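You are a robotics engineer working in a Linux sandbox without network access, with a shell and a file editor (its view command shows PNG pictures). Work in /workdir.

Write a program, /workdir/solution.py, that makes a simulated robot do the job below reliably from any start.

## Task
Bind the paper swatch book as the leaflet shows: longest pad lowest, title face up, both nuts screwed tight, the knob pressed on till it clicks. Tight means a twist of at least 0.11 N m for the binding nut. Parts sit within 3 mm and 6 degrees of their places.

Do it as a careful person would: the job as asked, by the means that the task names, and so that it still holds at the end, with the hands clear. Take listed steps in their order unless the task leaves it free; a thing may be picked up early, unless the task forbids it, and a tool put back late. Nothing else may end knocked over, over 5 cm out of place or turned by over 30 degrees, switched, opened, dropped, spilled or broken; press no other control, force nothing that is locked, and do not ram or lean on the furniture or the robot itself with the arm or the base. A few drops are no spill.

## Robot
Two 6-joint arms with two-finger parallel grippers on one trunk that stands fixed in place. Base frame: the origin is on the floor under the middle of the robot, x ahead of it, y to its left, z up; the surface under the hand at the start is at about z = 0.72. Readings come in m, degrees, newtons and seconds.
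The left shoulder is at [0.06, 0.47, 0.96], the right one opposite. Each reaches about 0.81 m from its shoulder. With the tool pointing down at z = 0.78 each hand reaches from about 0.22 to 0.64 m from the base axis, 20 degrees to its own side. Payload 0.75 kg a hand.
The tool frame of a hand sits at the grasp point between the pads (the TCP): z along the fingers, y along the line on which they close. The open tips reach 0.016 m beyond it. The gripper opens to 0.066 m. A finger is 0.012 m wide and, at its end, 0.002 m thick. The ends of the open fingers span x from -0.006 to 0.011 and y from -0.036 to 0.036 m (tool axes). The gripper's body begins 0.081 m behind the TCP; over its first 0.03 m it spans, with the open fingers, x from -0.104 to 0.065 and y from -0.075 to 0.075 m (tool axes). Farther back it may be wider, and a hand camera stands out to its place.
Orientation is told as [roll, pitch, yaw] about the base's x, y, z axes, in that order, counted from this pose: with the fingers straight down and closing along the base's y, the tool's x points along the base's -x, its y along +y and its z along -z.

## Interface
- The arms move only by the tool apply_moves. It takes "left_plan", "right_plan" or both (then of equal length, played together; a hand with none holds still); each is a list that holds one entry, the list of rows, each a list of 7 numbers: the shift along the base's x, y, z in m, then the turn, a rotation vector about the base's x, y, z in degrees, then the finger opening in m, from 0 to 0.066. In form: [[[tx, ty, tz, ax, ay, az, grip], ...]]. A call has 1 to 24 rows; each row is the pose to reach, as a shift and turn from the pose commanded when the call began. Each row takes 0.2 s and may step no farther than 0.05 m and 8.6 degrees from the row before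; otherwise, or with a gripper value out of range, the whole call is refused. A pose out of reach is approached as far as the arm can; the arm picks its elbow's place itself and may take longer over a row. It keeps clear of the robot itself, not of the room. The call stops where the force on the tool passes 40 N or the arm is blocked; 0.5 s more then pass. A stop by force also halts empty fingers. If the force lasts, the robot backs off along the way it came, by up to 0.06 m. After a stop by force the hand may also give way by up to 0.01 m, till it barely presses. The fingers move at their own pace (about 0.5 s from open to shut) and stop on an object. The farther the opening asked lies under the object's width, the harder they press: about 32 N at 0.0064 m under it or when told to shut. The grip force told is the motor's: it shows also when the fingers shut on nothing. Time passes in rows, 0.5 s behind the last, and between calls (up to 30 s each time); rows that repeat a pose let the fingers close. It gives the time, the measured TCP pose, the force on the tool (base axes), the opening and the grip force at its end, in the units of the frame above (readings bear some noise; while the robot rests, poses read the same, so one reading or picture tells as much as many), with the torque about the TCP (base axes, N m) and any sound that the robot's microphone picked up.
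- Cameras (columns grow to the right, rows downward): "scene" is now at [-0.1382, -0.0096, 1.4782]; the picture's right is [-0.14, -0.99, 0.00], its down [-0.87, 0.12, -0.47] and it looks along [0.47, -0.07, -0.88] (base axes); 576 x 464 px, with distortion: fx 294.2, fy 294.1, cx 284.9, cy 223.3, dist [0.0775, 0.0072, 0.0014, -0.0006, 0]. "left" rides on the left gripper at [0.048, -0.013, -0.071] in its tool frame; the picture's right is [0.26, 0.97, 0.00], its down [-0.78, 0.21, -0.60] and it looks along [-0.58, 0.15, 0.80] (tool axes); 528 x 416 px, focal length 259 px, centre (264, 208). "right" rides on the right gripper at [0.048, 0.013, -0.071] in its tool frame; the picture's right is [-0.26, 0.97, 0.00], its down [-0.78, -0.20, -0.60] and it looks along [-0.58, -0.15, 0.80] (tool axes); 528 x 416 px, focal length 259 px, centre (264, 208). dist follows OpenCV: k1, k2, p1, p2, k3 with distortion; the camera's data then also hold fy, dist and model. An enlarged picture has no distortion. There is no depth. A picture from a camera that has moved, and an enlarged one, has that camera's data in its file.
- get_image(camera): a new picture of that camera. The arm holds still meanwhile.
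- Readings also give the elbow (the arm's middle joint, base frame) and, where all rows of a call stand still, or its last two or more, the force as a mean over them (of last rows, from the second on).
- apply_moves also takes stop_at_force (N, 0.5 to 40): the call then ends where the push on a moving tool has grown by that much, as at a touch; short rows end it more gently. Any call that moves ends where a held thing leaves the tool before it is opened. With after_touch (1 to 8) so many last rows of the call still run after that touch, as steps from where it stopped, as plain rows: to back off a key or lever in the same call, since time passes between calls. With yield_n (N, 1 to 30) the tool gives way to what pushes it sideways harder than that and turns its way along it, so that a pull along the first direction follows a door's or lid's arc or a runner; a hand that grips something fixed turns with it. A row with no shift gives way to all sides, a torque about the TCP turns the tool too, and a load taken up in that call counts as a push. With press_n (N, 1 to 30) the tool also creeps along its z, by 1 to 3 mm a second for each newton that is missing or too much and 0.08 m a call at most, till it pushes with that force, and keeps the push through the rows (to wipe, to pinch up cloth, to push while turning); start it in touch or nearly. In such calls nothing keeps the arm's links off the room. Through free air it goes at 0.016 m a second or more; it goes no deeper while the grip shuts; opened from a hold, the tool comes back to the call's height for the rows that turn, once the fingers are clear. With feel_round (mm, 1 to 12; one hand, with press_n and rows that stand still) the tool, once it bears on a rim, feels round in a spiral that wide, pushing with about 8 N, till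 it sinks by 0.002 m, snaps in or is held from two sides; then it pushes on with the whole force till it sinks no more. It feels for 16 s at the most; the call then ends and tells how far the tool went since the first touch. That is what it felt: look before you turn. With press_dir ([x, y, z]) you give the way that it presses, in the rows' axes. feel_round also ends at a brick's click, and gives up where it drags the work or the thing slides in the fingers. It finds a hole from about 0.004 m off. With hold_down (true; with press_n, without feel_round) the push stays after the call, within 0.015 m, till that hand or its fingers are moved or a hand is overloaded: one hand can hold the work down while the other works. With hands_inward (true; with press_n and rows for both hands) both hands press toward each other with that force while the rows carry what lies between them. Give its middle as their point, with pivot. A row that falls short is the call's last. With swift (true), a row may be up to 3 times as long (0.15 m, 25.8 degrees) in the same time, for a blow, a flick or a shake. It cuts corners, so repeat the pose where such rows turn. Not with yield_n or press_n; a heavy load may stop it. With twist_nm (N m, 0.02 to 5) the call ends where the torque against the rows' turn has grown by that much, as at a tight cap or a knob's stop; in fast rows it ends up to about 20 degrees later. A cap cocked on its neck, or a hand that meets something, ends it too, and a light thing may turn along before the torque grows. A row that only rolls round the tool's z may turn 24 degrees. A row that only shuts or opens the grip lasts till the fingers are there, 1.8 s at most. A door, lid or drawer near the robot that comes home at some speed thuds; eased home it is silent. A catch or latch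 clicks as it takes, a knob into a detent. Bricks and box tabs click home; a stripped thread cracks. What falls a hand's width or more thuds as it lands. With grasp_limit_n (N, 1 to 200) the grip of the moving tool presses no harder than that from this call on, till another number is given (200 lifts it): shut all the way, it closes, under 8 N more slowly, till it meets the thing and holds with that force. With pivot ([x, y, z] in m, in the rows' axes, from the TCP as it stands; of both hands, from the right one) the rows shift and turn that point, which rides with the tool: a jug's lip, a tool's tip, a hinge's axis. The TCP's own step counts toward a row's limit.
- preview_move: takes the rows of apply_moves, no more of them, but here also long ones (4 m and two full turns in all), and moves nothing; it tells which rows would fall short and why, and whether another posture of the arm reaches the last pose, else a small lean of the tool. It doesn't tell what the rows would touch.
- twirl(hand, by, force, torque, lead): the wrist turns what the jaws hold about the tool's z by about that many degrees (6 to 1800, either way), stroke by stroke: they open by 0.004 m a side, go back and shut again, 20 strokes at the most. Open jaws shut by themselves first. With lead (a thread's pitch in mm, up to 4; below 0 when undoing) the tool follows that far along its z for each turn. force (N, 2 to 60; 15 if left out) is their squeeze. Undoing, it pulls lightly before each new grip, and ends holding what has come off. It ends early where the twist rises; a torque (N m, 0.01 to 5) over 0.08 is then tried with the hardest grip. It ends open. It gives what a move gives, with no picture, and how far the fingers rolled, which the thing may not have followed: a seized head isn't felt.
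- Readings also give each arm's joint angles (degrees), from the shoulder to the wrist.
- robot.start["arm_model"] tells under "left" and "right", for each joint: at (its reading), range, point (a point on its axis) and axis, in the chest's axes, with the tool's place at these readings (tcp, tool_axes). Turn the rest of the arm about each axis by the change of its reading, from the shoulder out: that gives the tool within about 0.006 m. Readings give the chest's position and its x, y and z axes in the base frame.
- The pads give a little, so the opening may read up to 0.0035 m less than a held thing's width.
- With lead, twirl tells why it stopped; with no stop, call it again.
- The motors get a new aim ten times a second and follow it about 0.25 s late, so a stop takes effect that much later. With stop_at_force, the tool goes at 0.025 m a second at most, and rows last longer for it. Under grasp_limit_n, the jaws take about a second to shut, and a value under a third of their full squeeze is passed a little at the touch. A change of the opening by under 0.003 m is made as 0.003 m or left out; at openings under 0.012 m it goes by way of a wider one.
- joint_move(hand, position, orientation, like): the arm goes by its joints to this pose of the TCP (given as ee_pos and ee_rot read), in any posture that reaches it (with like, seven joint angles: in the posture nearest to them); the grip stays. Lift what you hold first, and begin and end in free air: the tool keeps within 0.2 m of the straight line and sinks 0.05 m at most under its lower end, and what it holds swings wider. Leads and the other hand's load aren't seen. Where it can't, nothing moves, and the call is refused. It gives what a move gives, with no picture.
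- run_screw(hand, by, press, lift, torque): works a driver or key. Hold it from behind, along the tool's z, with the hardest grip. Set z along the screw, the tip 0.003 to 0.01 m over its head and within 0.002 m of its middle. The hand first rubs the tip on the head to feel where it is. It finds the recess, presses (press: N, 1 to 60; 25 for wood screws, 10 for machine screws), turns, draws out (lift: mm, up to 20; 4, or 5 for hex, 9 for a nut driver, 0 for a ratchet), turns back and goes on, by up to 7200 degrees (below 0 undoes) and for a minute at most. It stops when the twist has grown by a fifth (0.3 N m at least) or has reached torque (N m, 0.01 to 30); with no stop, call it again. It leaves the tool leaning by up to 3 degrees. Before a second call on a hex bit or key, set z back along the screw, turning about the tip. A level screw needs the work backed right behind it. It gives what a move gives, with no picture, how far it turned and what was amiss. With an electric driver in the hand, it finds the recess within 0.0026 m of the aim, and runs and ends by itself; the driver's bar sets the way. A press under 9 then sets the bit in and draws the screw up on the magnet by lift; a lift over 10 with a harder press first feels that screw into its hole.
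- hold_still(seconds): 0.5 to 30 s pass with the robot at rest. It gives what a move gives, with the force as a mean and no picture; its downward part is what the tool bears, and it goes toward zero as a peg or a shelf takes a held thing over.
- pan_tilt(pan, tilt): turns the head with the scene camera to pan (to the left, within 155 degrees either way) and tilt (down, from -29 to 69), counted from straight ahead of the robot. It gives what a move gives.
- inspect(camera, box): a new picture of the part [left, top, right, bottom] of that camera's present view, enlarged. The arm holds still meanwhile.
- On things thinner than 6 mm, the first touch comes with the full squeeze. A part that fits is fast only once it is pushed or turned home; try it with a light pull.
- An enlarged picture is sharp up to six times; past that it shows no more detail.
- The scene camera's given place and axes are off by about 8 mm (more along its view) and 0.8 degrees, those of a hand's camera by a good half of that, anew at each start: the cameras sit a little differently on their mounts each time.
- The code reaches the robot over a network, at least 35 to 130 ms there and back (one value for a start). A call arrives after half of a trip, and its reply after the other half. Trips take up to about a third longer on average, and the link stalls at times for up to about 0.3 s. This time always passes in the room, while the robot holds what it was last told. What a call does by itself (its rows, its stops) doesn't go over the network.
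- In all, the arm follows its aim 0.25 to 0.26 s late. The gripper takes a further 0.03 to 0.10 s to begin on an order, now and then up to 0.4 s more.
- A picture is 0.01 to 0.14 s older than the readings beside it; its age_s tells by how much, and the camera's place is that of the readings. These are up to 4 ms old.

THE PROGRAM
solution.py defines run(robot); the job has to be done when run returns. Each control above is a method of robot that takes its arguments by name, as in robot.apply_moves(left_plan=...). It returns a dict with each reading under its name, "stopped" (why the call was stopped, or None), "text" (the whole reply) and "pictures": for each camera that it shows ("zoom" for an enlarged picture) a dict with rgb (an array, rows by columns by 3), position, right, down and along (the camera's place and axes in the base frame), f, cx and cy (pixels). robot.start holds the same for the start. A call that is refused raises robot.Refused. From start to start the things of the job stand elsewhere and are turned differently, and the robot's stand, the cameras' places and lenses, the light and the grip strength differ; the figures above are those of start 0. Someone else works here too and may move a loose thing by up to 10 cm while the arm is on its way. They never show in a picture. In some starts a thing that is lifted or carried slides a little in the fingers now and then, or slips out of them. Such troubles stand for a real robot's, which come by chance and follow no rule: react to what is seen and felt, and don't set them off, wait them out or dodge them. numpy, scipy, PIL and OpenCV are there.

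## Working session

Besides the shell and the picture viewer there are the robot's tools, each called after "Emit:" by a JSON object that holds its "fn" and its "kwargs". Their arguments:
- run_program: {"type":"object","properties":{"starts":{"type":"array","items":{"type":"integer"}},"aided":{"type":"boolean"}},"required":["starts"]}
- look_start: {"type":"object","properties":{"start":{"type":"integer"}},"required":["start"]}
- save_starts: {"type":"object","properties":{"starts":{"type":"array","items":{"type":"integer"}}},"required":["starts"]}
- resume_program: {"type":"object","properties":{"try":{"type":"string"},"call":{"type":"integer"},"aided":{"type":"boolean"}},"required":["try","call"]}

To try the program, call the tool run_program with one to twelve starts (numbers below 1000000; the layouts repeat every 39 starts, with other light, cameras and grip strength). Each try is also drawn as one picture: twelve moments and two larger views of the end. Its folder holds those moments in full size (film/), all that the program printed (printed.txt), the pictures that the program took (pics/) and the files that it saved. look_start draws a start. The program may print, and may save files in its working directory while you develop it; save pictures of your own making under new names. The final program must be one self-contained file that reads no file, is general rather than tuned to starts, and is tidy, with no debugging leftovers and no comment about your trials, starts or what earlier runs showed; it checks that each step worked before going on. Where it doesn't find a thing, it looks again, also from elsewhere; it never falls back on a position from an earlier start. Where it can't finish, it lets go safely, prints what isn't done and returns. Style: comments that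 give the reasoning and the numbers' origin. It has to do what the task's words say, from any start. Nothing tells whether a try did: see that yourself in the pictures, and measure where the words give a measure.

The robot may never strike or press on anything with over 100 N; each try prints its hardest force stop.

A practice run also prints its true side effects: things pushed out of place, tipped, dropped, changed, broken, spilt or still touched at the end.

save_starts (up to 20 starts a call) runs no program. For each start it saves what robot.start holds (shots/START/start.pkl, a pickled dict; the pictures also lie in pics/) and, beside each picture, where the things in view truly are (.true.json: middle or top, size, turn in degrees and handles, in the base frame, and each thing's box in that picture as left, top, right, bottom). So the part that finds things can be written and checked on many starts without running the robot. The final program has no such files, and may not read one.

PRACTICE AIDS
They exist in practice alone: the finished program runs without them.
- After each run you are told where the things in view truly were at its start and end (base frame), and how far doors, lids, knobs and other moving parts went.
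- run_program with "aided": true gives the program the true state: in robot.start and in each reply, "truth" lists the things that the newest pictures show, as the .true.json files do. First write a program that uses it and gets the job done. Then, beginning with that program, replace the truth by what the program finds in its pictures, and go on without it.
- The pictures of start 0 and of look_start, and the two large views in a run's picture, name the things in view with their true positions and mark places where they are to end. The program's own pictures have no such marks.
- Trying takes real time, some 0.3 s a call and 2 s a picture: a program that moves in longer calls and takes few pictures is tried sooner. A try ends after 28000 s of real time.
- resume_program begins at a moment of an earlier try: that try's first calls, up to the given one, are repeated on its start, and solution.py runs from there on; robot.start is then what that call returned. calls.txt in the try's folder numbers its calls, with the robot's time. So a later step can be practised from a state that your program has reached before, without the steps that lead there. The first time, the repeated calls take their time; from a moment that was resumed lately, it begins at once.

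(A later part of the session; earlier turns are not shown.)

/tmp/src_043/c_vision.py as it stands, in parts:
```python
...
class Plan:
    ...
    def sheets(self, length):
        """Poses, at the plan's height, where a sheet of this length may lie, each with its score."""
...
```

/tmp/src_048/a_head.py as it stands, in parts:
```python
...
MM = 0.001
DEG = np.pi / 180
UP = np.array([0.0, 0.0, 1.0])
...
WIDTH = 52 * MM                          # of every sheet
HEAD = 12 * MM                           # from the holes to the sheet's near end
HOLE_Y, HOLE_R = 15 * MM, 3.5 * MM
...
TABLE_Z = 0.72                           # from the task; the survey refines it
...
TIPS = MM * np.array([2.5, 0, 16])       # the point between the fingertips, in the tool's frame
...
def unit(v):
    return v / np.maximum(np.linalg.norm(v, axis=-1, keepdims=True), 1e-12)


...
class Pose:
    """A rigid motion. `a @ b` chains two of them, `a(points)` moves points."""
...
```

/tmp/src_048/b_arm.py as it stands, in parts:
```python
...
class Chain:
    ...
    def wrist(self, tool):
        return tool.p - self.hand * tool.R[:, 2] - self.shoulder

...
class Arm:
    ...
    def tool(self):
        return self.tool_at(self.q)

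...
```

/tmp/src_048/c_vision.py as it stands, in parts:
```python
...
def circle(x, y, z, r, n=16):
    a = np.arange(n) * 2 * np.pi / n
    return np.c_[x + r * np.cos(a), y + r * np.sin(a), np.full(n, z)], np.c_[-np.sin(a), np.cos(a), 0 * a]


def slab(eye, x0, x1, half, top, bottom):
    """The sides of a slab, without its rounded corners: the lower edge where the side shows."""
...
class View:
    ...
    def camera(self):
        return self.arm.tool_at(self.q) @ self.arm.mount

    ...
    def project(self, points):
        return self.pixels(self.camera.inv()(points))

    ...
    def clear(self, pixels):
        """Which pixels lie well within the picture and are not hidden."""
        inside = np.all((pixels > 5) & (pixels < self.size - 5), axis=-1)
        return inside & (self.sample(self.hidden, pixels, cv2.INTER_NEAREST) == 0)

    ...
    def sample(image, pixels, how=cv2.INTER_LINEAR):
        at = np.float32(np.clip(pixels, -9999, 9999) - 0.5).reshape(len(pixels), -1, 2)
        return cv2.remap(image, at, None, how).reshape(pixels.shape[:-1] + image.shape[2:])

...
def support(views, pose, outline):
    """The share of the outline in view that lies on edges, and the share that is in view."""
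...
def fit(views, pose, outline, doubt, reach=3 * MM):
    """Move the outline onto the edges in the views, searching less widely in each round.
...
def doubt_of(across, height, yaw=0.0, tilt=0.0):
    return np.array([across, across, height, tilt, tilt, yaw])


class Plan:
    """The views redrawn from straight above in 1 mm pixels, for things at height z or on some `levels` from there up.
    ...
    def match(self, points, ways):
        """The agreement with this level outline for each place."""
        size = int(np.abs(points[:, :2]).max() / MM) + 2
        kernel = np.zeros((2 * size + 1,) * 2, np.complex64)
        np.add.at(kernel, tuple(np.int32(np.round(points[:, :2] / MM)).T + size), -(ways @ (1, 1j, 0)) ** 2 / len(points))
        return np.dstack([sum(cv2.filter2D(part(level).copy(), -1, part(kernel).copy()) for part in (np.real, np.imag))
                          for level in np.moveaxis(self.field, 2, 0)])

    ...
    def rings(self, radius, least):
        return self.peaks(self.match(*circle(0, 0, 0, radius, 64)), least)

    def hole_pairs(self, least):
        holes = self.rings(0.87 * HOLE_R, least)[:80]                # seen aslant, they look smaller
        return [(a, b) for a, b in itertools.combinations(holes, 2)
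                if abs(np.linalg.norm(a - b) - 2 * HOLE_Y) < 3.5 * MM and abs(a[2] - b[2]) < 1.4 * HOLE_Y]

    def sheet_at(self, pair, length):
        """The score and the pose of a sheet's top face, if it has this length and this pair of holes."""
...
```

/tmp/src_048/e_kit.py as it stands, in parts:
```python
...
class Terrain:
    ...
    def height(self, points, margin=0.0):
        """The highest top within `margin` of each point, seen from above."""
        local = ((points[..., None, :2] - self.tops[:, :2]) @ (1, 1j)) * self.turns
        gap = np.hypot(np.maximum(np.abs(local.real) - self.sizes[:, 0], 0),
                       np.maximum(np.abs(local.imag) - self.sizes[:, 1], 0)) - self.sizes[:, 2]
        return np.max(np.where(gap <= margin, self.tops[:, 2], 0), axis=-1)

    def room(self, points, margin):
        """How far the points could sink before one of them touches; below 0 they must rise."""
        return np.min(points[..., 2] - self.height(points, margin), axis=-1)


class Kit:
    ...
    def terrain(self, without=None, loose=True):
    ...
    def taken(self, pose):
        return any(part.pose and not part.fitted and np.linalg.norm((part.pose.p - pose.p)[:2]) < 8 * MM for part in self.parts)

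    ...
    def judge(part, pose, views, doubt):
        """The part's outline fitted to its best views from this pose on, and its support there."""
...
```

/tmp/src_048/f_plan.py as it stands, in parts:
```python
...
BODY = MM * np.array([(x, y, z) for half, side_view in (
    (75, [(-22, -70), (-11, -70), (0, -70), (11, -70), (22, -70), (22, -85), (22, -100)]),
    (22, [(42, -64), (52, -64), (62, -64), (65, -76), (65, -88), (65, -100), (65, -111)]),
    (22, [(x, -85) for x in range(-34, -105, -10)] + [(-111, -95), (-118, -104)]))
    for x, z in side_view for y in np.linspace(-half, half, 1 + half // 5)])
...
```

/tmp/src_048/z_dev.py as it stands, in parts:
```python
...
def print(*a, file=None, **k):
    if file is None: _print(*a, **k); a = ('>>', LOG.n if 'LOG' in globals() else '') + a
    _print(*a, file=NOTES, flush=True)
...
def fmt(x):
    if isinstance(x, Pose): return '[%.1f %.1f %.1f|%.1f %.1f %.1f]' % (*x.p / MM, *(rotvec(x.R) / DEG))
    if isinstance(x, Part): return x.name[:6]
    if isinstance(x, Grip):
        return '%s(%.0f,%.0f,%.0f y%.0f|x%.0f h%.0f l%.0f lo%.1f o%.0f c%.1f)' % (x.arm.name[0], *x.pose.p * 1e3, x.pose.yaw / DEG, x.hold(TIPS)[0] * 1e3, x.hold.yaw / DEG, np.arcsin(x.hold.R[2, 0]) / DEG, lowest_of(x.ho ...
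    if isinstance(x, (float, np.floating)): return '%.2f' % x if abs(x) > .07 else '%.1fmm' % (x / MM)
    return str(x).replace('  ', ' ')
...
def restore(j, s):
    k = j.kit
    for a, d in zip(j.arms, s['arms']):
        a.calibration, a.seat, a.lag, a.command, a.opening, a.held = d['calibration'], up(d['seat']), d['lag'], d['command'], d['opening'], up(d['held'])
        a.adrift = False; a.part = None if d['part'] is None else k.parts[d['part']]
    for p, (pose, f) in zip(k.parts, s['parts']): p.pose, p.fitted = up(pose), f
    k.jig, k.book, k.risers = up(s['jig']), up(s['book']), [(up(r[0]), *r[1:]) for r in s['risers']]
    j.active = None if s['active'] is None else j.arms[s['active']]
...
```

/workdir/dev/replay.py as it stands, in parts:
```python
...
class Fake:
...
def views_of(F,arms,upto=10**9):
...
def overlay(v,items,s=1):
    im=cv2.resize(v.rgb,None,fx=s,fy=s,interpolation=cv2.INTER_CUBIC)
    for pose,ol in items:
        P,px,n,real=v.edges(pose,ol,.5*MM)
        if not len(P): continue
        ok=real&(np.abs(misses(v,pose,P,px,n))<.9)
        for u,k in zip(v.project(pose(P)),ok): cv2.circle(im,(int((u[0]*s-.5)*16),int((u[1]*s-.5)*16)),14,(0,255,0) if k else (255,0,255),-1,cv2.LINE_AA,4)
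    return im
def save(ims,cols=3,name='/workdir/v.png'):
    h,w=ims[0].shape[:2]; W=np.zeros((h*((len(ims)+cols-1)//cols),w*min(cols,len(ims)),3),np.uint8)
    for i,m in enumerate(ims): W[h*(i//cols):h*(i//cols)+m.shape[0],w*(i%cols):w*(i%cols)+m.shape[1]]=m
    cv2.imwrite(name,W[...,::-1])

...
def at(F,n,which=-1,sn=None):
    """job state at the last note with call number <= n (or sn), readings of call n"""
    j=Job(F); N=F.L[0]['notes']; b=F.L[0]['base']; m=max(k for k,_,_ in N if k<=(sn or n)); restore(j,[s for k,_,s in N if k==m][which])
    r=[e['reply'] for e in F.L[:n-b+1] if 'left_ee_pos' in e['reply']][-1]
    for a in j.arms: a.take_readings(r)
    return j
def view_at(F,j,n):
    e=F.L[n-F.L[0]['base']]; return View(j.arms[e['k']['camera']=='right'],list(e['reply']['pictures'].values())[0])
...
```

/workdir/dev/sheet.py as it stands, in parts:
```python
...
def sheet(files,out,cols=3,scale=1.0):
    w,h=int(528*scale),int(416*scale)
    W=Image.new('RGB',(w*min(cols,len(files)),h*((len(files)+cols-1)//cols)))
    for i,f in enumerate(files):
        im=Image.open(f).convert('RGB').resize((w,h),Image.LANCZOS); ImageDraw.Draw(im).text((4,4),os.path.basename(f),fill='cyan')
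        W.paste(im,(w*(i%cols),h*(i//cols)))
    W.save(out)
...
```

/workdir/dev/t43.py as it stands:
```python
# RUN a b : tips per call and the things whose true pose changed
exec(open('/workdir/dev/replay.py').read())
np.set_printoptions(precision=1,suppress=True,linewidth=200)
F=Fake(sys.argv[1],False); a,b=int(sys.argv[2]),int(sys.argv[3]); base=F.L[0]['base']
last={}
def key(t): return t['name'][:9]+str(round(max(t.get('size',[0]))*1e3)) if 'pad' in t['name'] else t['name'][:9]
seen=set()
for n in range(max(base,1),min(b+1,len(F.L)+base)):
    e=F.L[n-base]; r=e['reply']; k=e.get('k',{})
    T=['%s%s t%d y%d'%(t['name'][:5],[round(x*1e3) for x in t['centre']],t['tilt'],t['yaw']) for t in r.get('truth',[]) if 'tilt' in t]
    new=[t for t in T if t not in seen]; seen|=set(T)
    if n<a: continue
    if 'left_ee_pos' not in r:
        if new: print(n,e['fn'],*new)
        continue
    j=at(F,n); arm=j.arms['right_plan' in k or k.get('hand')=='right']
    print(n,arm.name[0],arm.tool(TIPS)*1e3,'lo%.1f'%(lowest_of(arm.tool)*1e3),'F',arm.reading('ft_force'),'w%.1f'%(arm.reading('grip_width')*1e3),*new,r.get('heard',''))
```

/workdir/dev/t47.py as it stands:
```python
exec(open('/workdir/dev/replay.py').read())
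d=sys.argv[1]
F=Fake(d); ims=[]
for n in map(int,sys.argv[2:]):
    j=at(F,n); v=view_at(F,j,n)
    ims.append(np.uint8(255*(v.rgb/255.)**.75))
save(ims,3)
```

View /workdir/v.png

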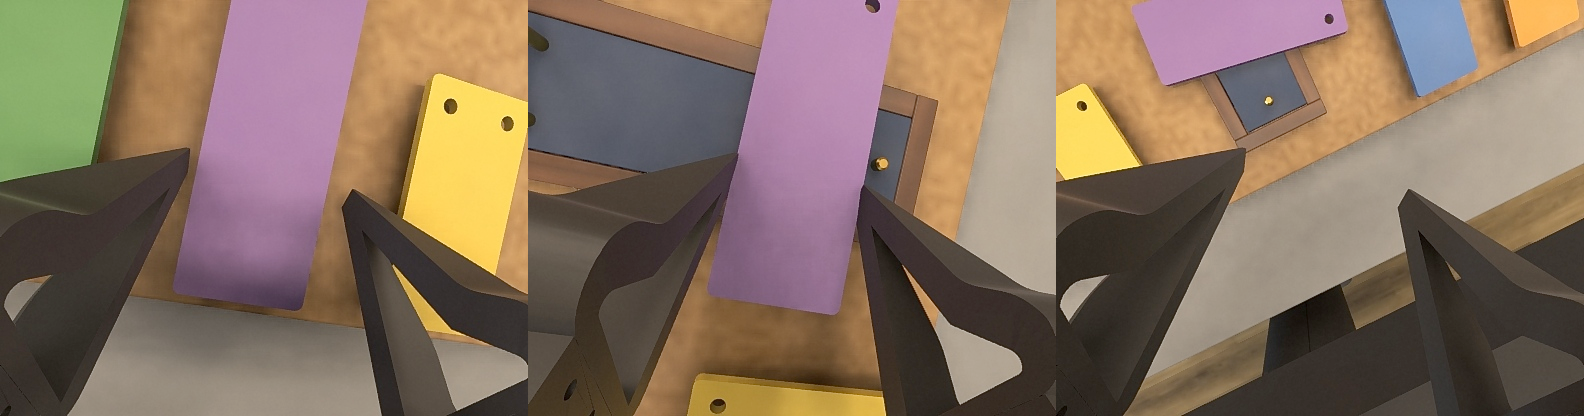

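```bash
cd /workdir; cat dev/t42.py; python3 dev/t42.py 048_start9 56 72 | cut -c1-170; cat > dev/t51.py <<'E'
exec(open('/workdir/dev/replay.py').read())
np.set_printoptions(precision=1,suppress=True,linewidth=200)
F=Fake('048_start9',False)
for n in (56,58,59,60,64,65,69,70):
    j=at(F,n); a=j.arms[0]; T=j.kit.terrain(without=j.kit.sheets[0]); t=a.tool
    rows=np.array(F.L[n]['k']['left_plan'][0])
    print(n,'lean%.1f'%(np.arccos(-t.R[2,2])/DEG),'wrist %.3f'%np.linalg.norm(a.chain.wrist(t)),'body room %.1f'%(T.room(t(BODY),0)*1e3),'q',a.q/DEG,'last row',rows[-1,:3]*1e3,rows[-1,3:6],len(rows),F.L[n]['reply']['left_elbow'])
print(F.L[70]['reply']['text'][:900])
print(F.L[59]['reply']['text'][:500])
E
python3 dev/t51.py
```

```text
# joint-level: command minus reached, per call
exec(open('/workdir/dev/replay.py').read())
F=Fake(sys.argv[1],False); a,b=int(sys.argv[2]),int(sys.argv[3])
for n,name,s in F.L[0]['notes']:
    if a<=n<=b:
        j=at(F,n); arm=j.active
        if arm is None: continue
        print(n,name,arm.name[0],'q',arm.q/DEG,'cmd-q',(arm.command-arm.q)/DEG,'lag-',arm.lag[0]/DEG,'lag+',arm.lag[1]/DEG)
57 held l q [ 53.11  61.9   51.85  31.1   40.65 125.53] cmd-q [-0.28 -0.64 -1.19  0.45 -0.09 -0.59] lag- [-0.11 -1.16 -1.   -0.26 -0.34 -0.26] lag+ [ 0.22 -0.33  0.02  0.
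56 lean34.5 wrist 0.567 body room 36.6 q [ 53.1  61.9  51.8  31.1  40.7 125.5] last row [ 21.  -67.4 -72.9] [-22.8  41.1  64.5] 21 [0.236, 0.236, 1.0478]
58 lean39.2 wrist 0.559 body room 15.7 q [ 52.1  62.   56.   41.1  35.4 115.8] last row [  2.7   4.1 -12.6] [-4.3  0.4  0.6] 3 [0.24, 0.2389, 1.0479]
59 lean38.4 wrist 0.557 body room 21.6 q [ 51.9  61.6  56.9  40.8  36.1 116. ] last row [-1.8  3.4  8.7] [0.5 0.6 0.1] 3 [0.2402, 0.2401, 1.0512]
60 lean38.9 wrist 0.557 body room 20.7 q [ 51.9  61.6  57.1  41.5  35.3 115.1] last row [ 2.1 -1.5 -9.6] [-0.2 -0.1  0.1] 2 [0.24, 0.2397, 1.05]
64 lean38.8 wrist 0.557 body room 20.8 q [ 51.8  61.7  56.9  41.2  35.5 115.5] last row [ 1.1 -0.2 -4.6] [-0.1 -0.1  0. ] 2 [0.2411, 0.24, 1.05]
65 lean38.4 wrist 0.557 body room 24.6 q [ 51.9  61.2  57.   40.3  36.  116.5] last row [-0.1 -0.3  8.4] [-0.1 -0.1 -0. ] 3 [0.24, 0.2411, 1.0522]
69 lean38.6 wrist 0.558 body room 24.5 q [ 51.8  61.5  56.5  40.8  36.6 116.1] last row [ 2.4 -2.6 21.2] [-0.9 -0.7  0. ] 3 [0.2398, 0.241, 1.0509]
70 lean39.1 wrist 0.560 body room 17.7 q [ 51.9  61.9  55.6  40.8  36.1 115.8] last row [ -1.8   2.7 -21.1] [0.9 0.7 0.1] 2 [0.241, 0.2399, 1.0479]
time_s: 110.5
left_ee_pos: [0.4076, -0.0968, 0.756]
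left_ee_rot: [0.8, 39.7, 92.3]
left_ft_force: [0.8, 0.8, -0.7]
left_mean force: [-9.38, 11.05, 5.17]
left_ft_torque: [-0.05, -0.1, 0.02]
left_grip_width: 0.051
left_finger_force: 0.1
left_joint angles: [51.8, 62.0, 0.0, 55.5, 40.9, 36.2, 115.7]
left_elbow: [0.241, 0.2399, 1.0479]
right_ee_pos: [0.2622, -0.4091, 0.9675]
right_ee_rot: [-0.4, 8.2, 165.4]
right_ft_force: [0.0, 0.1, 0.7]
right_mean force: [0.81, 0.3, -0.16]
right_ft_torque: [0.01, -0.03, -0.02]
right_grip_width: 0.0661
right_finger_force: 0.1
right_joint angles: [21.0, -30.6, 0.0, 136.8, -4.9, 67.0, -142.8]
right_elbow: [-0.0351, -0.5058, 1.2487]
left joints allow a turn about the tool's z of: [290.0, -60.0]
chest position: [0.0002, 0.0001, 0.96]
chest axes: [[1.0, 0.0, 0.0], [0.0, 1.0, 0.0], [0.0, 0.0, 1.0]]
stops so far: 1, the hardest at 40 N
stopped in row 5 (left hand):
time_s: 98.2
left_ee_pos: [0.4038, -0.0934, 0.7524]
left_ee_rot: [1.5, 39.0, 92.8]
left_ft_force: [7.9, -10.3, -5.7]
left_ft_torque: [-0.06, -0.12, -0.01]
left_grip_width: 0.051
left_finger_force: 29.0
left_joint angles: [51.9, 61.5, 0.0, 56.9, 40.9, 36.0, 115.9]
left_elbow: [0.2402, 0.2401, 1.0512]
right_ee_pos: [0.2622, -0.409, 0.9674]
right_ee_rot: [-0.4, 8.2, 165.4]
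right_ft_force: [0.0, 0.4, 0.6]
right_ft_torque: [0.04, 0.01, -0.09]
right_grip_width: 0.0661
right_finger_force: 0.0
right_joi
```

```bash
cd /workdir; python3 dev/t43.py 048_start3 259 262 | cut -c1-150; grep -n "get_image" runs/048_start3/calls.txt | awk -F'[: ]' '$2>260 && $2<296{printf "%s ",$2}'; python3 dev/t47.py 048_start3 $(grep "get_image" runs/048_start3/calls.txt | awk '$1>260 && $1<290{printf "%s ",$1}'); python3 -c "
import cv2; im=cv2.imread('/workdir/v.png'); cv2.imwrite('/workdir/v.png',cv2.resize(im,None,fx=.7,fy=.7,interpolation=cv2.INTER_AREA))"
```

```text
259 l [402.8 287.9 737.9] lo734.6 F [-0.5, -0.1, 1.8] w50.8 
260 l [498.8 163.5 777.3] lo773.2 F [-2.0, 2.5, 3.8] w0.0 swatc[472, 161, 742] t14 y-90 
261 l [499.  163.4 777.6] lo773.5 F [1.0, -0.1, 0.2] w7.9 
262 l [499.1 162.8 802.4] lo798.3 F [4.7, -4.1, -7.1] w7.9 
267 269 271 273 275 277 279 281 283 285 287 289 291 293 295 
```

View /workdir/v.png

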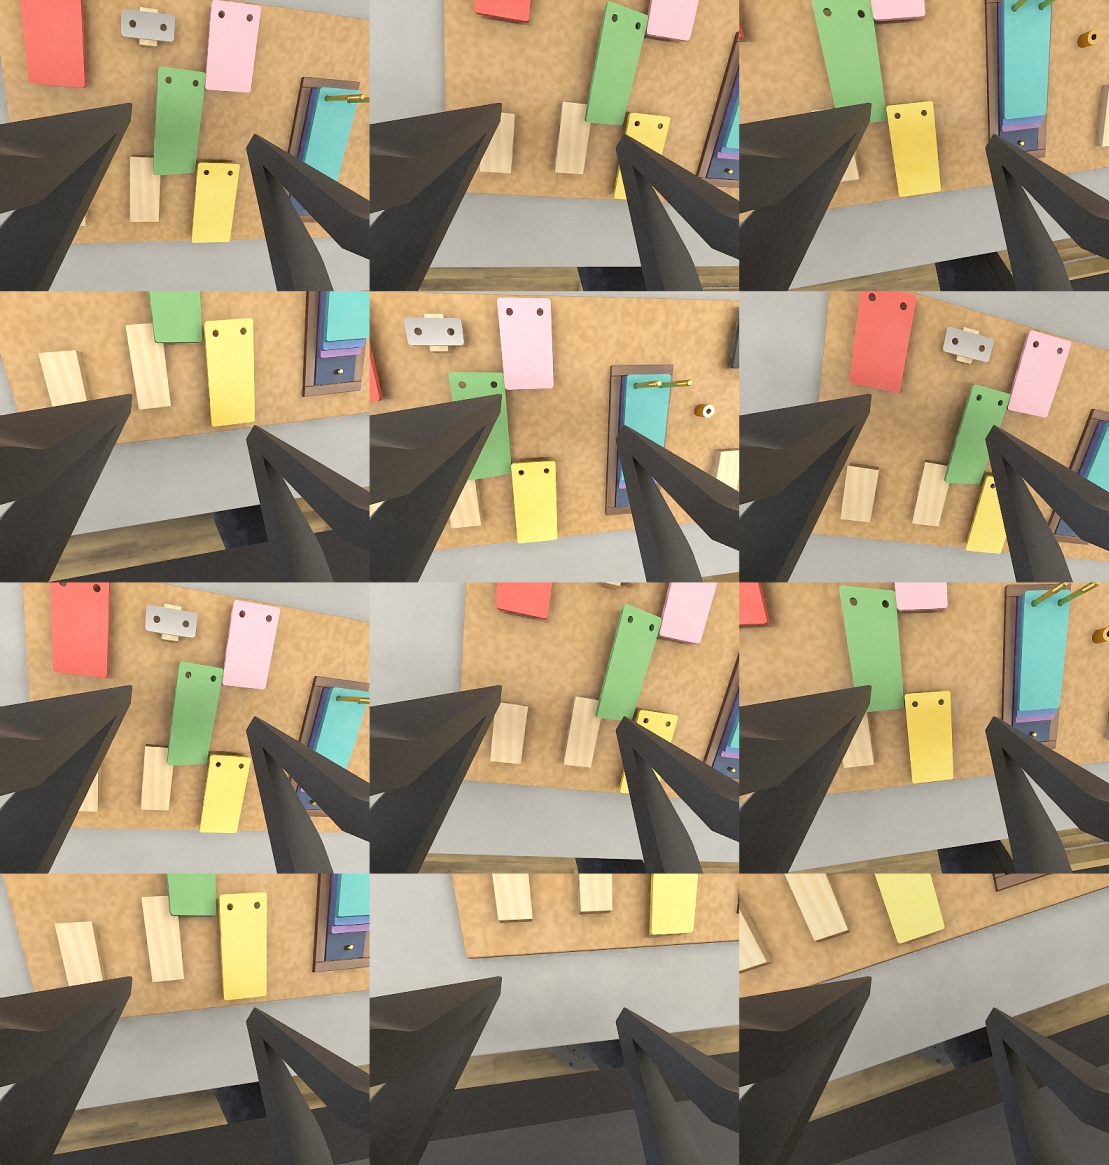

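```bash
cd /workdir; cat dev/t44.py; cat dev/t44.sh; cat > dev/t52.py <<'E'
exec(open('/workdir/dev/replay.py').read())
F=Fake(sys.argv[1]); n0,n1,i=map(int,sys.argv[2:5])
j=at(F,n1); k=j.kit; sheet=k.sheets[i]; sheet.pose=None
views=[view_at(F,at(F,n,sn=n1),n) for n in range(n0,n1+1) if F.L[n]['fn']=='get_image']
c=np.array(eval(sys.argv[5]))
plan, terrain = Plan(views, TABLE_Z, c+[[-.16],[.16]], 33), k.terrain()
tops = sorted((plan.sheet_at(pair, sheet.length) for pair in plan.hole_pairs(0.2)), key=first, reverse=True)
for s,top in [t for t in tops if not k.taken(t[1])][:4]:
    score, pose = k.judge(sheet, top @ Pose(-sheet.height * UP), views, doubt_of(3 * MM, 3 * MM, 3 * DEG, 4 * DEG))
    gap=pose(sheet.underside)[:, 2] - terrain.height(pose(sheet.underside))
    print('%.2f'%s,fmt(top),'%.2f'%score,fmt(pose),np.percentile(gap,(0,10,20,30))*1e3)
E
python3 dev/t52.py 048_start3 262 277 3 0.47,0.16
```

```text
# replay every logged search for a sheet: find it again, compare with the truth, plan the pick
exec(open('/workdir/dev/replay.py').read())
np.set_printoptions(precision=1,suppress=True,linewidth=200)
import os
CACHE='/tmp/searches_%s.pkl'
for d in sys.argv[2:]:
    F=Fake(d); N=F.L[0]['notes']; b=F.L[0]['base']
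    S=[(i,n) for i,(n,nm,_) in enumerate(N) if nm=='search']
    for i,n in S:
        j=Job(F); restore(j,N[i][2]); kit=j.kit
        part=[p for p in kit.parts if not p.fitted][0]
        if not part.length or not part.pose or i==0 or (N[i-1][1]=='search' and not kit.knob.pose and False): continue
        if all(nm=='search' for _,nm,_ in N[:i]): continue
        old=part.pose; part.pose=None
        cnt=[int(l.split()[-1]) for l in open('/workdir/runs/'+d+'/notes.txt') if l.startswith('%d search'%n)][0]
        ns=[k for k in range(n-40,n+1) if F.L[k-b]['fn']=='get_image'][-cnt:]
        views=[]
        for k in ns:
            r=[e['reply'] for e in F.L[:k-b+1] if 'left_ee_pos' in e['reply']][-1]
            for a in j.arms: a.take_readings(r)
            views.append(view_at(F,j,k))
        c=old(part.middle); t0=time.time()
        if 'f' in sys.argv[1]: kit.find_sheet(part,views,c[:2]+[[-.16],[.16]])
        else: part.pose=old
        if not part.pose: print(d[-7:],n,part.name,'NOT FOUND',); continue
        c=part.pose(part.middle+part.height/2*UP)
        T=[t for e in F.L[max(n-b-8,0):n-b+1] for t in e['reply'].get('truth',[]) if 'tilt' in t]
        t=min(T,key=lambda t:np.linalg.norm(np.array(t['centre'])-c))
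        out='%s %d %s %s err %s tilt %.0f/%d'%(d[-7:],n,part.name[:5],fmt(part.pose),(c-t['centre'])*1e3-(0,0,kit.jig.p[2]*1e3-729),part.pose.tilt/DEG,t['tilt'])
        if kit.is_on(part): out+=' ON'
        elif 'p' in sys.argv[1]:
            try: take,give,last=Planner(kit,j.arms,part).plan(); out+=' %s%s'%(fmt(take)[0]+fmt(take)[fmt(take).index('|'):],'' if last else ' relay')
            except Impasse: out+=' NO WAY'
        print(out,*getattr(kit,'dbg',[])[:4],flush=True)
cd /workdir; python3 dev/t44.py $1 044_start11 044_start13 044_start14 044_start16 044_start19 044_start22 > /tmp/o1.txt 2>&1 & python3 dev/t44.py $1 044_start23 044_start24 044_start26 044_start27 044_start33 044_start37 > /tmp/o2.txt 2>&1; wait; cat /tmp/o1.txt /tmp/o2.txt
0.30 [523.4 206.7 812.3|50.5 -23.6 70.7] 0.12 [521.8 209.3 812.2|50.5 -24.2 68.4] [ 0.39 15.47 23.02 30.63]
0.29 [431.1 122.5 817.5|21.1 -27.2 81.3] 0.00 [431.0 124.1 814.4|20.8 -27.0 80.6] [30.93 36.87 42.81 48.75]
0.29 [510.8 181.9 781.2|-66.8 24.8 -157.2] 0.00 [508.5 182.6 778.5|-64.5 29.0 -157.4] [-34.14 -22.89 -15.55  -4.57]
0.27 [431.5 103.9 815.6|24.0 -42.0 83.4] 0.00 [432.5 105.4 811.6|24.1 -42.6 82.2] [ 7.32 16.56 25.8  35.05]
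```

```bash
cd /workdir; cat >> dev/t52.py <<'E'
sc=plan.match(*circle(0,0,0,.87*HOLE_R,64)); H=plan.rings(.87*HOLE_R,.1)
for r,h in enumerate(H[:400]):
    if np.linalg.norm(h[:2]-eval(sys.argv[6]))<.03: print(r,h*1e3,plan.at(sc,(h-plan.corner)/plan.CELL))
print(len(views),[v.arm.name for v in views],[ '%.2f'%t[0]+fmt(t[1])+str(k.taken(t[1])) for t in tops[:8]])
E
python3 dev/t52.py 048_start3 262 277 3 0.47,0.16 0.517,0.16
```

```text
0.30 [523.4 206.7 812.3|50.5 -23.6 70.7] 0.12 [521.8 209.3 812.2|50.5 -24.2 68.4] [ 0.39 15.47 23.02 30.63]
0.29 [431.1 122.5 817.5|21.1 -27.2 81.3] 0.00 [431.0 124.1 814.4|20.8 -27.0 80.6] [30.93 36.87 42.81 48.75]
0.29 [510.8 181.9 781.2|-66.8 24.8 -157.2] 0.00 [508.5 182.6 778.5|-64.5 29.0 -157.4] [-34.14 -22.89 -15.55  -4.57]
0.27 [431.5 103.9 815.6|24.0 -42.0 83.4] 0.00 [432.5 105.4 811.6|24.1 -42.6 82.2] [ 7.32 16.56 25.8  35.05]
2 [514.76 150.28 740.84] 0.7871113
4 [513.93 179.51 749.08] 0.7461802
16 [508.04 180.57 798.03] 0.43691528
18 [511.6  169.03 776.27] 0.4180228
27 [510.23 157.73 807.12] 0.39242384
28 [508.36 157.94 789.96] 0.38997656
31 [505.41 161.17 809.65] 0.37906817
39 [511.12 164.19 789.63] 0.34728998
41 [505.27 180.36 813.94] 0.3471312
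66 [505.08 147.9  762.1 ] 0.30866104
75 [513.18 135.29 740.92] 0.29994437
78 [496.83 145.33 779.58] 0.29655534
84 [512.39 187.2  767.83] 0.28950584
107 [522.33 186.34 750.78] 0.26420897
123 [540.45 176.14 817.5 ] 0.2548715
144 [522.77 176.1  789.33] 0.24669918
153 [497.95 169.8  780.5 ] 0.24412435
182 [515.19 138.86 718.5 ] 0.23352581
188 [511.91 142.55 778.82] 0.23189051
196 [529.47 142.8  740.94] 0.229361
205 [516.22 187.55 723.61] 0.22668064
207 [526.61 187.92 718.5 ] 0.2263885
212 [492.86 173.85 788.79] 0.22558613
236 [523.05 143.89 739.37] 0.22104883
258 [510.36 138.69 797.27] 0.21588999
276 [505.32 186.11 768.02] 0.21170956
277 [517.73 186.24 774.28] 0.2113733
285 [526.31 183.2  774.02] 0.21047914
298 [512.75 161.24 761.49] 0.20870319
339 [537.36 167.   793.12] 0.20182224
375 [504.5  133.9  763.45] 0.19655605
388 [519.65 164.17 817.5 ] 0.19433376
6 ['left', 'left', 'left', 'left', 'left', 'left'] ['0.74[514.3 164.9 745.0|15.8 -5.6 -0.2]True', '0.49[583.6 114.4 740.6|0.1 -46.5 3.0]True', '0.46[414.2 112.9 740.8|35.1 1.0 176.3]True', '0.33[418.4 116.9 762.2|-2.1 -11.8 -7.5]True', '0.30[523.4 206.7 812.3|50.5 -23.6 70.7]False', '0.29[431.1 122.5 817.5|21.1 -27.2 81.3]False', '0.29[510.8 181.9 781.2|-66.8 24.8 -157.2]False', '0.28[565.0 202.1 739.3|-97.2 1.2 -149.3]True']
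```

```bash
cd /workdir; cat > dev/t53.py <<'E'
exec(open('/workdir/dev/replay.py').read())
def face(part,view,pose):
    px=view.project(pose(part.middle+0.8*(part.underside-part.middle)+part.height*UP)); ok=view.clear(px)
    return np.log(np.median(view.sample(view.rgb,px)[ok],axis=0)+5.) if ok.mean()>.3 else None
def dist(a,b):
    d=a-b; return np.linalg.norm(d-0.75*d.mean())
R=[]
for d in sys.argv[1:]:
    F=Fake(d); N=F.L[0]['notes']; j=at(F,N[0][0],0); k=j.kit
    V=views_of(F,{a.name:a for a in j.arms},45)
    own=[np.median([c for v in V if unit(v.camera.p-s.pose.p)[2]>.7 for c in [face(s,v,s.pose)] if c is not None],axis=0) for s in k.sheets]
    row=[]
    for i,(n,tag,st) in enumerate(N):
        if tag!='seated': continue
        j=at(F,n); restore(j,st); s=[p for p in j.kit.sheets if not p.fitted][0]; m=j.kit.sheets.index(s)
        v=view_at(F,j,n); c=face(s,v,s.pose)
        row.append('%d:%.2f/%s/%s'%(m,dist(c,own[m]),'%.2f'%dist(c,own[m-1]) if m else '','%.2f'%dist(c,own[m+1]) if m<10 else ''))
        if m>=8: row[-1]+='(%d|%d)'%(np.exp(c.mean()),np.exp(own[m].mean()))
    print(d[-7:],*row)
E
python3 dev/t53.py $(ls runs | grep -E "^047") 048_start0 048_start2 048_start4 048_start5 048_start6 048_start7 048_start8 048_start10
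```

```text
start15 0:0.13//0.47 1:0.02/0.52/0.32 2:0.07/0.31/0.60 3:0.14/0.57/0.79 4:0.17/0.69/0.22 5:0.17/0.30/0.48 6:0.18/0.54/0.68 7:0.16/0.57/0.36 8:0.14/0.24/0.41(165|225) 9:0.15/0.69/0.66(45|64) 10:0.15/0.36/(148|208)
start18 0:0.04//0.46 1:0.07/0.45/0.32 2:0.07/0.31/0.53 3:0.04/0.56/0.71 4:0.10/0.75/0.20 5:0.05/0.21/0.51 6:0.09/0.54/0.65 7:0.12/0.53/0.34 8:0.14/0.23/0.40(180|246) 9:0.16/0.69/0.63(50|72) 10:0.08/0.54/(250|211)
start21 0:0.11//0.46 1:0.07/0.53/0.32 2:0.04/0.31/0.61 3:0.11/0.56/0.78 4:0.12/0.67/0.21 5:0.16/0.29/0.45 6:0.11/0.49/0.63 7:0.13/0.61/0.32 8:0.12/0.23/0.40(183|242) 9:0.18/0.70/0.55(48|73) 10:0.12/0.45/(208|170)
start22 0:0.05//0.47 1:0.09/0.52/0.34 2:0.03/0.31/0.61 3:0.05/0.57/0.77 4:0.12/0.70/0.23 5:0.10/0.24/0.47 6:0.04/0.51/0.65 7:0.11/0.60/0.33 8:0.10/0.25/0.46(182|227) 9:0.16/0.71/0.50(44|63) 10:0.25/0.59/(249|141)
start25 0:0.06//0.47 1:0.06/0.51/0.33 2:0.06/0.33/0.57 3:0.07/0.57/0.76 4:0.11/0.73/0.22 5:0.05/0.24/0.46 6:0.08/0.53/0.63 7:0.11/0.57/0.34 8:0.16/0.27/0.41(150|215) 9:0.18/0.74/0.56(38|58) 10:0.12/0.49/(184|140)
start28 0:0.09//0.48 1:0.11/0.50/0.36 2:0.11/0.33/0.53 3:0.13/0.57/0.73 4:0.12/0.76/0.21 5:0.14/0.31/0.48 6:0.11/0.52/0.65 7:0.13/0.50/0.33 8:0.13/0.24/0.42(154|207) 9:0.12/0.67/0.65(43|58) 10:0.03/0.50/(183|195)
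start29 0:0.07//0.48 1:0.08/0.50/0.33 2:0.07/0.32/0.56 3:0.08/0.56/0.74 4:0.14/0.72/0.23 5:0.13/0.28/0.46 6:0.09/0.55/0.67 7:0.15/0.55/0.35 8:0.12/0.23/0.43(167|217) 9:0.12/0.67/0.48(46|61) 9:0.15/0.69/0.50(44|61) 10:0.09/0.27/(115|140)
start30 0:0.17//0.48 1:0.09/0.53/0.36 2:0.07/0.33/0.56 3:0.20/0.57/0.78 4:0.16/0.75/0.23 5:0.08/0.30/0.50 6:0.19/0.53/0.69 7:0.16/0.52/0.32 8:0.07/0.24/0.49(150|174) 9:0.13/0.68/0.61(36|48) 10:0.12/0.37/(112|148)
start32 0:0.04//0.47 1:0.08/0.50/0.35 2:0.09/0.33/0.58 3:0.03/0.58/0.81 4:0.06/0.73/0.21 5:0.16/0.28/0.48 6:0.07/0.55/0.68 7:0.13/0.61/0.35 8:0.17/0.26/0.37(132|195) 9:0.13/0.66/0.53(42|56) 10:0.19/0.59/(219|144)
start34 0:0.04//0.47 1:0.07/0.52/0.33 2:0.08/0.32/0.60 3:0.07/0.55/0.77 4:0.12/0.68/0.20 5:0.15/0.31/0.45 6:0.11/0.55/0.67 7:0.17/0.56/0.36 8:0.14/0.25/0.43(169|236) 9:0.12/0.69/0.51(48|63) 10:0.17/0.28/(118|153)
start35 0:0.05//0.47 1:0.10/0.50/0.34 2:0.11/0.33/0.52 3:0.08/0.57/0.77 4:0.11/0.75/0.22 5:0.15/0.29/0.45 6:0.06/0.53/0.66 7:0.11/0.55/0.34 8:0.11/0.24/0.46(185|236) 9:0.09/0.65/0.54(52|64) 10:0.07/0.52/(214|181)
start38 0:0.11//0.46 1:0.06/0.49/0.33 2:0.05/0.30/0.53 3:0.14/0.57/0.76 4:0.05/0.73/0.19 5:0.03/0.23/0.49 6:0.11/0.51/0.65 7:0.12/0.52/0.32 8:0.19/0.26/0.33(144|223) 9:0.18/0.71/0.66(43|66) 10:0.10/0.58/(250|199)
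_start0 0:0.11//0.47 3:0.09/0.57/0.75 4:0.14/0.75/0.22 5:0.03/0.23/0.50 6:0.11/0.54/0.68 7:0.14/0.55/0.35 8:0.14/0.24/0.40(152|212) 9:0.15/0.68/0.61(43|61) 10:0.30/0.18/(92|179)
_start2 0:0.04//0.47 1:0.11/0.47/0.35 2:0.10/0.32/0.52 3:0.07/0.57/0.71 4:0.06/0.76/0.20 6:0.10/0.53/0.70 7:0.10/0.54/0.35 8:0.09/0.21/0.45(192|236) 9:0.14/0.68/0.62(49|68) 10:0.35/0.17/(99|204)
_start4 0:0.03//0.48 1:0.06/0.49/0.34 2:0.09/0.32/0.56 3:0.09/0.58/0.77 4:0.12/0.73/0.22 5:0.10/0.27/0.47 6:0.09/0.53/0.63 7:0.06/0.60/0.29 8:0.09/0.25/0.46(162|200) 9:0.08/0.63/0.59(46|55) 10:0.14/0.40/(138|181)
_start5 0:0.11//0.46 1:0.08/0.45/0.33 2:0.11/0.32/0.52 3:0.06/0.59/0.64 4:0.12/0.76/0.20 5:0.16/0.31/0.46 6:0.09/0.53/0.69 7:0.11/0.57/0.34 8:0.16/0.22/0.38(160|230) 9:0.15/0.68/0.60(47|66) 10:0.07/0.52/(222|189)
_start6 0:0.04//0.47 1:0.10/0.51/0.35 2:0.10/0.32/0.54 4:0.06/0.73/0.21 5:0.09/0.23/0.50 6:0.09/0.57/0.65 7:0.14/0.56/0.35 8:0.10/0.24/0.45(179|225) 9:0.12/0.66/0.59(49|64)
_start7 0:0.01//0.46 1:0.05/0.45/0.34 2:0.11/0.30/0.50 3:0.04/0.59/0.73 4:0.03/0.75/0.17 5:0.12/0.25/0.49 6:0.02/0.52/0.64 7:0.11/0.55/0.40 8:0.14/0.21/0.42(190|247) 9:0.13/0.67/0.54(53|71) 10:0.20/0.37/(160|180)
_start8 0:0.09//0.47 2:0.07/0.31/0.52 3:0.08/0.54/0.74 4:0.20/0.79/0.23 5:0.16/0.33/0.48 6:0.17/0.55/0.69 7:0.10/0.55/0.30 9:0.12/0.66/0.62(45|58) 10:0.09/0.44/(158|189)
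start10 0:0.10//0.47 1:0.07/0.46/0.33 2:0.04/0.32/0.51 3:0.17/0.60/0.72 4:0.15/0.80/0.22 5:0.04/0.29/0.52 6:0.12/0.51/0.69 7:0.16/0.48/0.34 8:0.10/0.22/0.45(154|193) 9:0.10/0.65/0.64(43|54) 10:0.10/0.47/(160|186)
```

```bash
cd /workdir; cat > dev/t54.py <<'E'
exec(open('/workdir/dev/replay.py').read())
ims=[]
for d,n1,cnt,i in (('048_start1',521,6,10),('048_start3',295,3,3),('048_start3',323,3,3),('048_start3',344,3,3)):
    F=Fake(d); j=at(F,n1,0); k=j.kit; part=k.sheets[i]; pose=part.pose
    ns=[n for n in range(n1-30,n1+1) if F.L[n]['fn']=='get_image'][-cnt:]
    views=[view_at(F,at(F,n,0,sn=n1),n) for n in ns]
    end=lambda eye: slab(eye, HEAD - part.length, HEAD, WIDTH / 2, part.height, 0)[2]
    for v in views:
        own=fit([v], pose, part.outline, doubt_of(MM, 0, DEG), MM)
        print(d,n1,'steep%.2f'%unit(v.camera.p-pose.p)[2],np.array(support([v],own,part.outline)),'end',np.array(support([v],own,end)))
        if n1 in (521,344):
            im=overlay(v,[(own,part.outline)],2); c=np.clip(np.int32(v.project(own(part.middle))*2),200,(856,632)); ims.append(im[c[1]-200:c[1]+200,c[0]-200:c[0]+200])
save(ims,3)
E
python3 dev/t54.py
```

```text
048_start1 521 steep1.00 [0.56 1.  ] end [0.93 1.  ]
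048_start1 521 steep0.90 [0. 0.] end [0. 0.]
048_start1 521 steep0.86 [0.67 0.13] end [0. 0.]
048_start1 521 steep0.80 [0.48 0.8 ] end [0.   0.14]
048_start1 521 steep0.88 [0.57 0.97] end [0.92 0.93]
048_start1 521 steep0.92 [0.58 1.  ] end [1. 1.]
048_start3 295 steep0.97 [0.76 1.  ] end [0.57 1.  ]
048_start3 295 steep0.77 [0.3  0.67] end [0.71 1.  ]
048_start3 295 steep0.92 [0.67 0.92] end [0.93 1.  ]
048_start3 323 steep0.98 [0.75 0.88] end [0.71 0.5 ]
048_start3 323 steep0.93 [0.76 0.59] end [0.86 1.  ]
048_start3 323 steep0.81 [0.28 0.29] end [0.71 1.  ]
048_start3 344 steep0.99 [0.88 0.91] end [0.   0.29]
048_start3 344 steep0.94 [0.79 0.5 ] end [0. 1.]
048_start3 344 steep0.85 [0.6  0.39] end [0. 1.]
```

View /workdir/v.png

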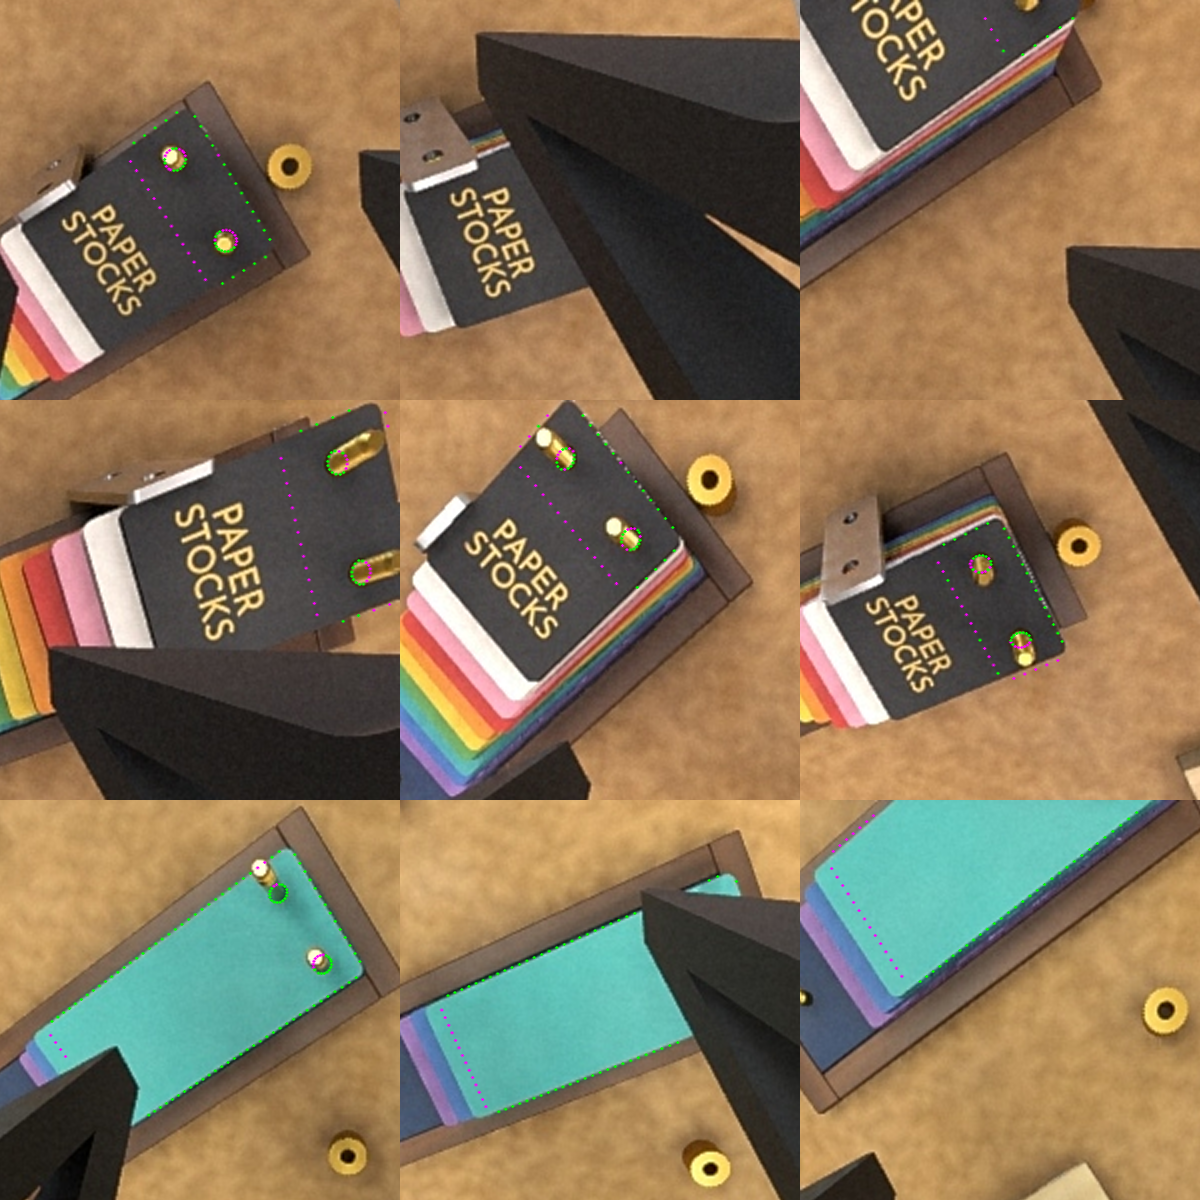

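```bash
cd /workdir; cat > dev/t55.py <<'E'
exec(open('/workdir/dev/replay.py').read())
CASES=[('048_start4',971,'knob'),('048_start5',851,'nut'),('048_start6',595,'nut'),('048_start8',542,'nut'),('048_start10',562,'nut'),('048_start12',1034,'knob'),('044_start19',1075,'knob')]
ims=[]
for d,n0,nm in CASES:
    F=Fake(d); N=F.L[0]['notes']
    n0=[n for n in range(n0-5,len(F.L)) if 'on purpose' in str(F.L[n]['reply'].get('stopped'))][0]
    n1=[n for n,t,_ in N if n>n0 and t=='search'][0]
    j=at(F,n0); p0=j.active.tool(TIPS)
    T=[t for e in F.L[n0+1:] for t in e['reply'].get('truth',[]) if nm in t['name']]
    t=min(T,key=lambda t:(t.get('tilt',0)<20,np.linalg.norm(np.array(t['centre'])-p0)))
    print(d,n0,n1,p0,{k:t[k] for k in t if k not in('box','name')})
    c=np.array(t['centre']); got=0
    for n in range(n0,min(n0+80,len(F.L))):
        if F.L[n]['fn']=='get_image' and got<4:
            v=view_at(F,at(F,n,sn=n1),n); u=v.project(c[None])
            if v.clear(u)[0]:
                u=np.clip(np.int32(u[0]),35,v.size-35); ims.append(cv2.resize(v.rgb[u[1]-35:u[1]+35,u[0]-35:u[0]+35],(200,200),interpolation=cv2.INTER_CUBIC)); got+=1
    ims+=[np.zeros((200,200,3),np.uint8)]*(4-got)
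save(ims,8)
E
python3 dev/t55.py
```

```text
048_start4 971 982 [ 0.31 -0.07  0.75] {'centre': [0.322, -0.063, 0.743], 'size': [0.018, 0.018, 0.017], 'yaw': 158.0, 'tilt': 82, 'foot_top_z': [0.73, 0.757]}
048_start5 851 863 [ 0.5  -0.01  0.77] {'centre': [0.505, -0.011, 0.737], 'size': [0.016, 0.016, 0.013], 'yaw': -120.0, 'tilt': 90, 'foot_top_z': [0.726, 0.748]}
048_start6 595 607 [ 0.47 -0.11  0.79] {'centre': [0.694, -0.1, 0.728], 'size': [0.016, 0.016, 0.013], 'yaw': 17.0, 'tilt': 90, 'foot_top_z': [0.716, 0.739]}
048_start8 542 553 [ 0.46 -0.05  0.81] {'centre': [0.442, -0.009, 0.737], 'size': [0.016, 0.016, 0.013], 'yaw': 8.0, 'tilt': 90, 'foot_top_z': [0.726, 0.748]}
048_start10 562 574 [ 0.46 -0.14  0.8 ] {'centre': [0.458, -0.108, 0.737], 'size': [0.016, 0.016, 0.013], 'yaw': -178.0, 'tilt': 90, 'foot_top_z': [0.728, 0.746]}
048_start12 1034 1045 [ 0.5  -0.04  0.82] {'centre': [0.511, -0.051, 0.737], 'size': [0.018, 0.018, 0.017], 'yaw': -119.0, 'tilt': 80, 'foot_top_z': [0.724, 0.75]}
044_start19 1073 1084 [ 0.31 -0.08  0.77] {'centre': [0.3, -0.129, 0.737], 'size': [0.018, 0.018, 0.017], 'yaw': 46.0, 'tilt': 180, 'foot_top_z': [0.729, 0.746]}
```

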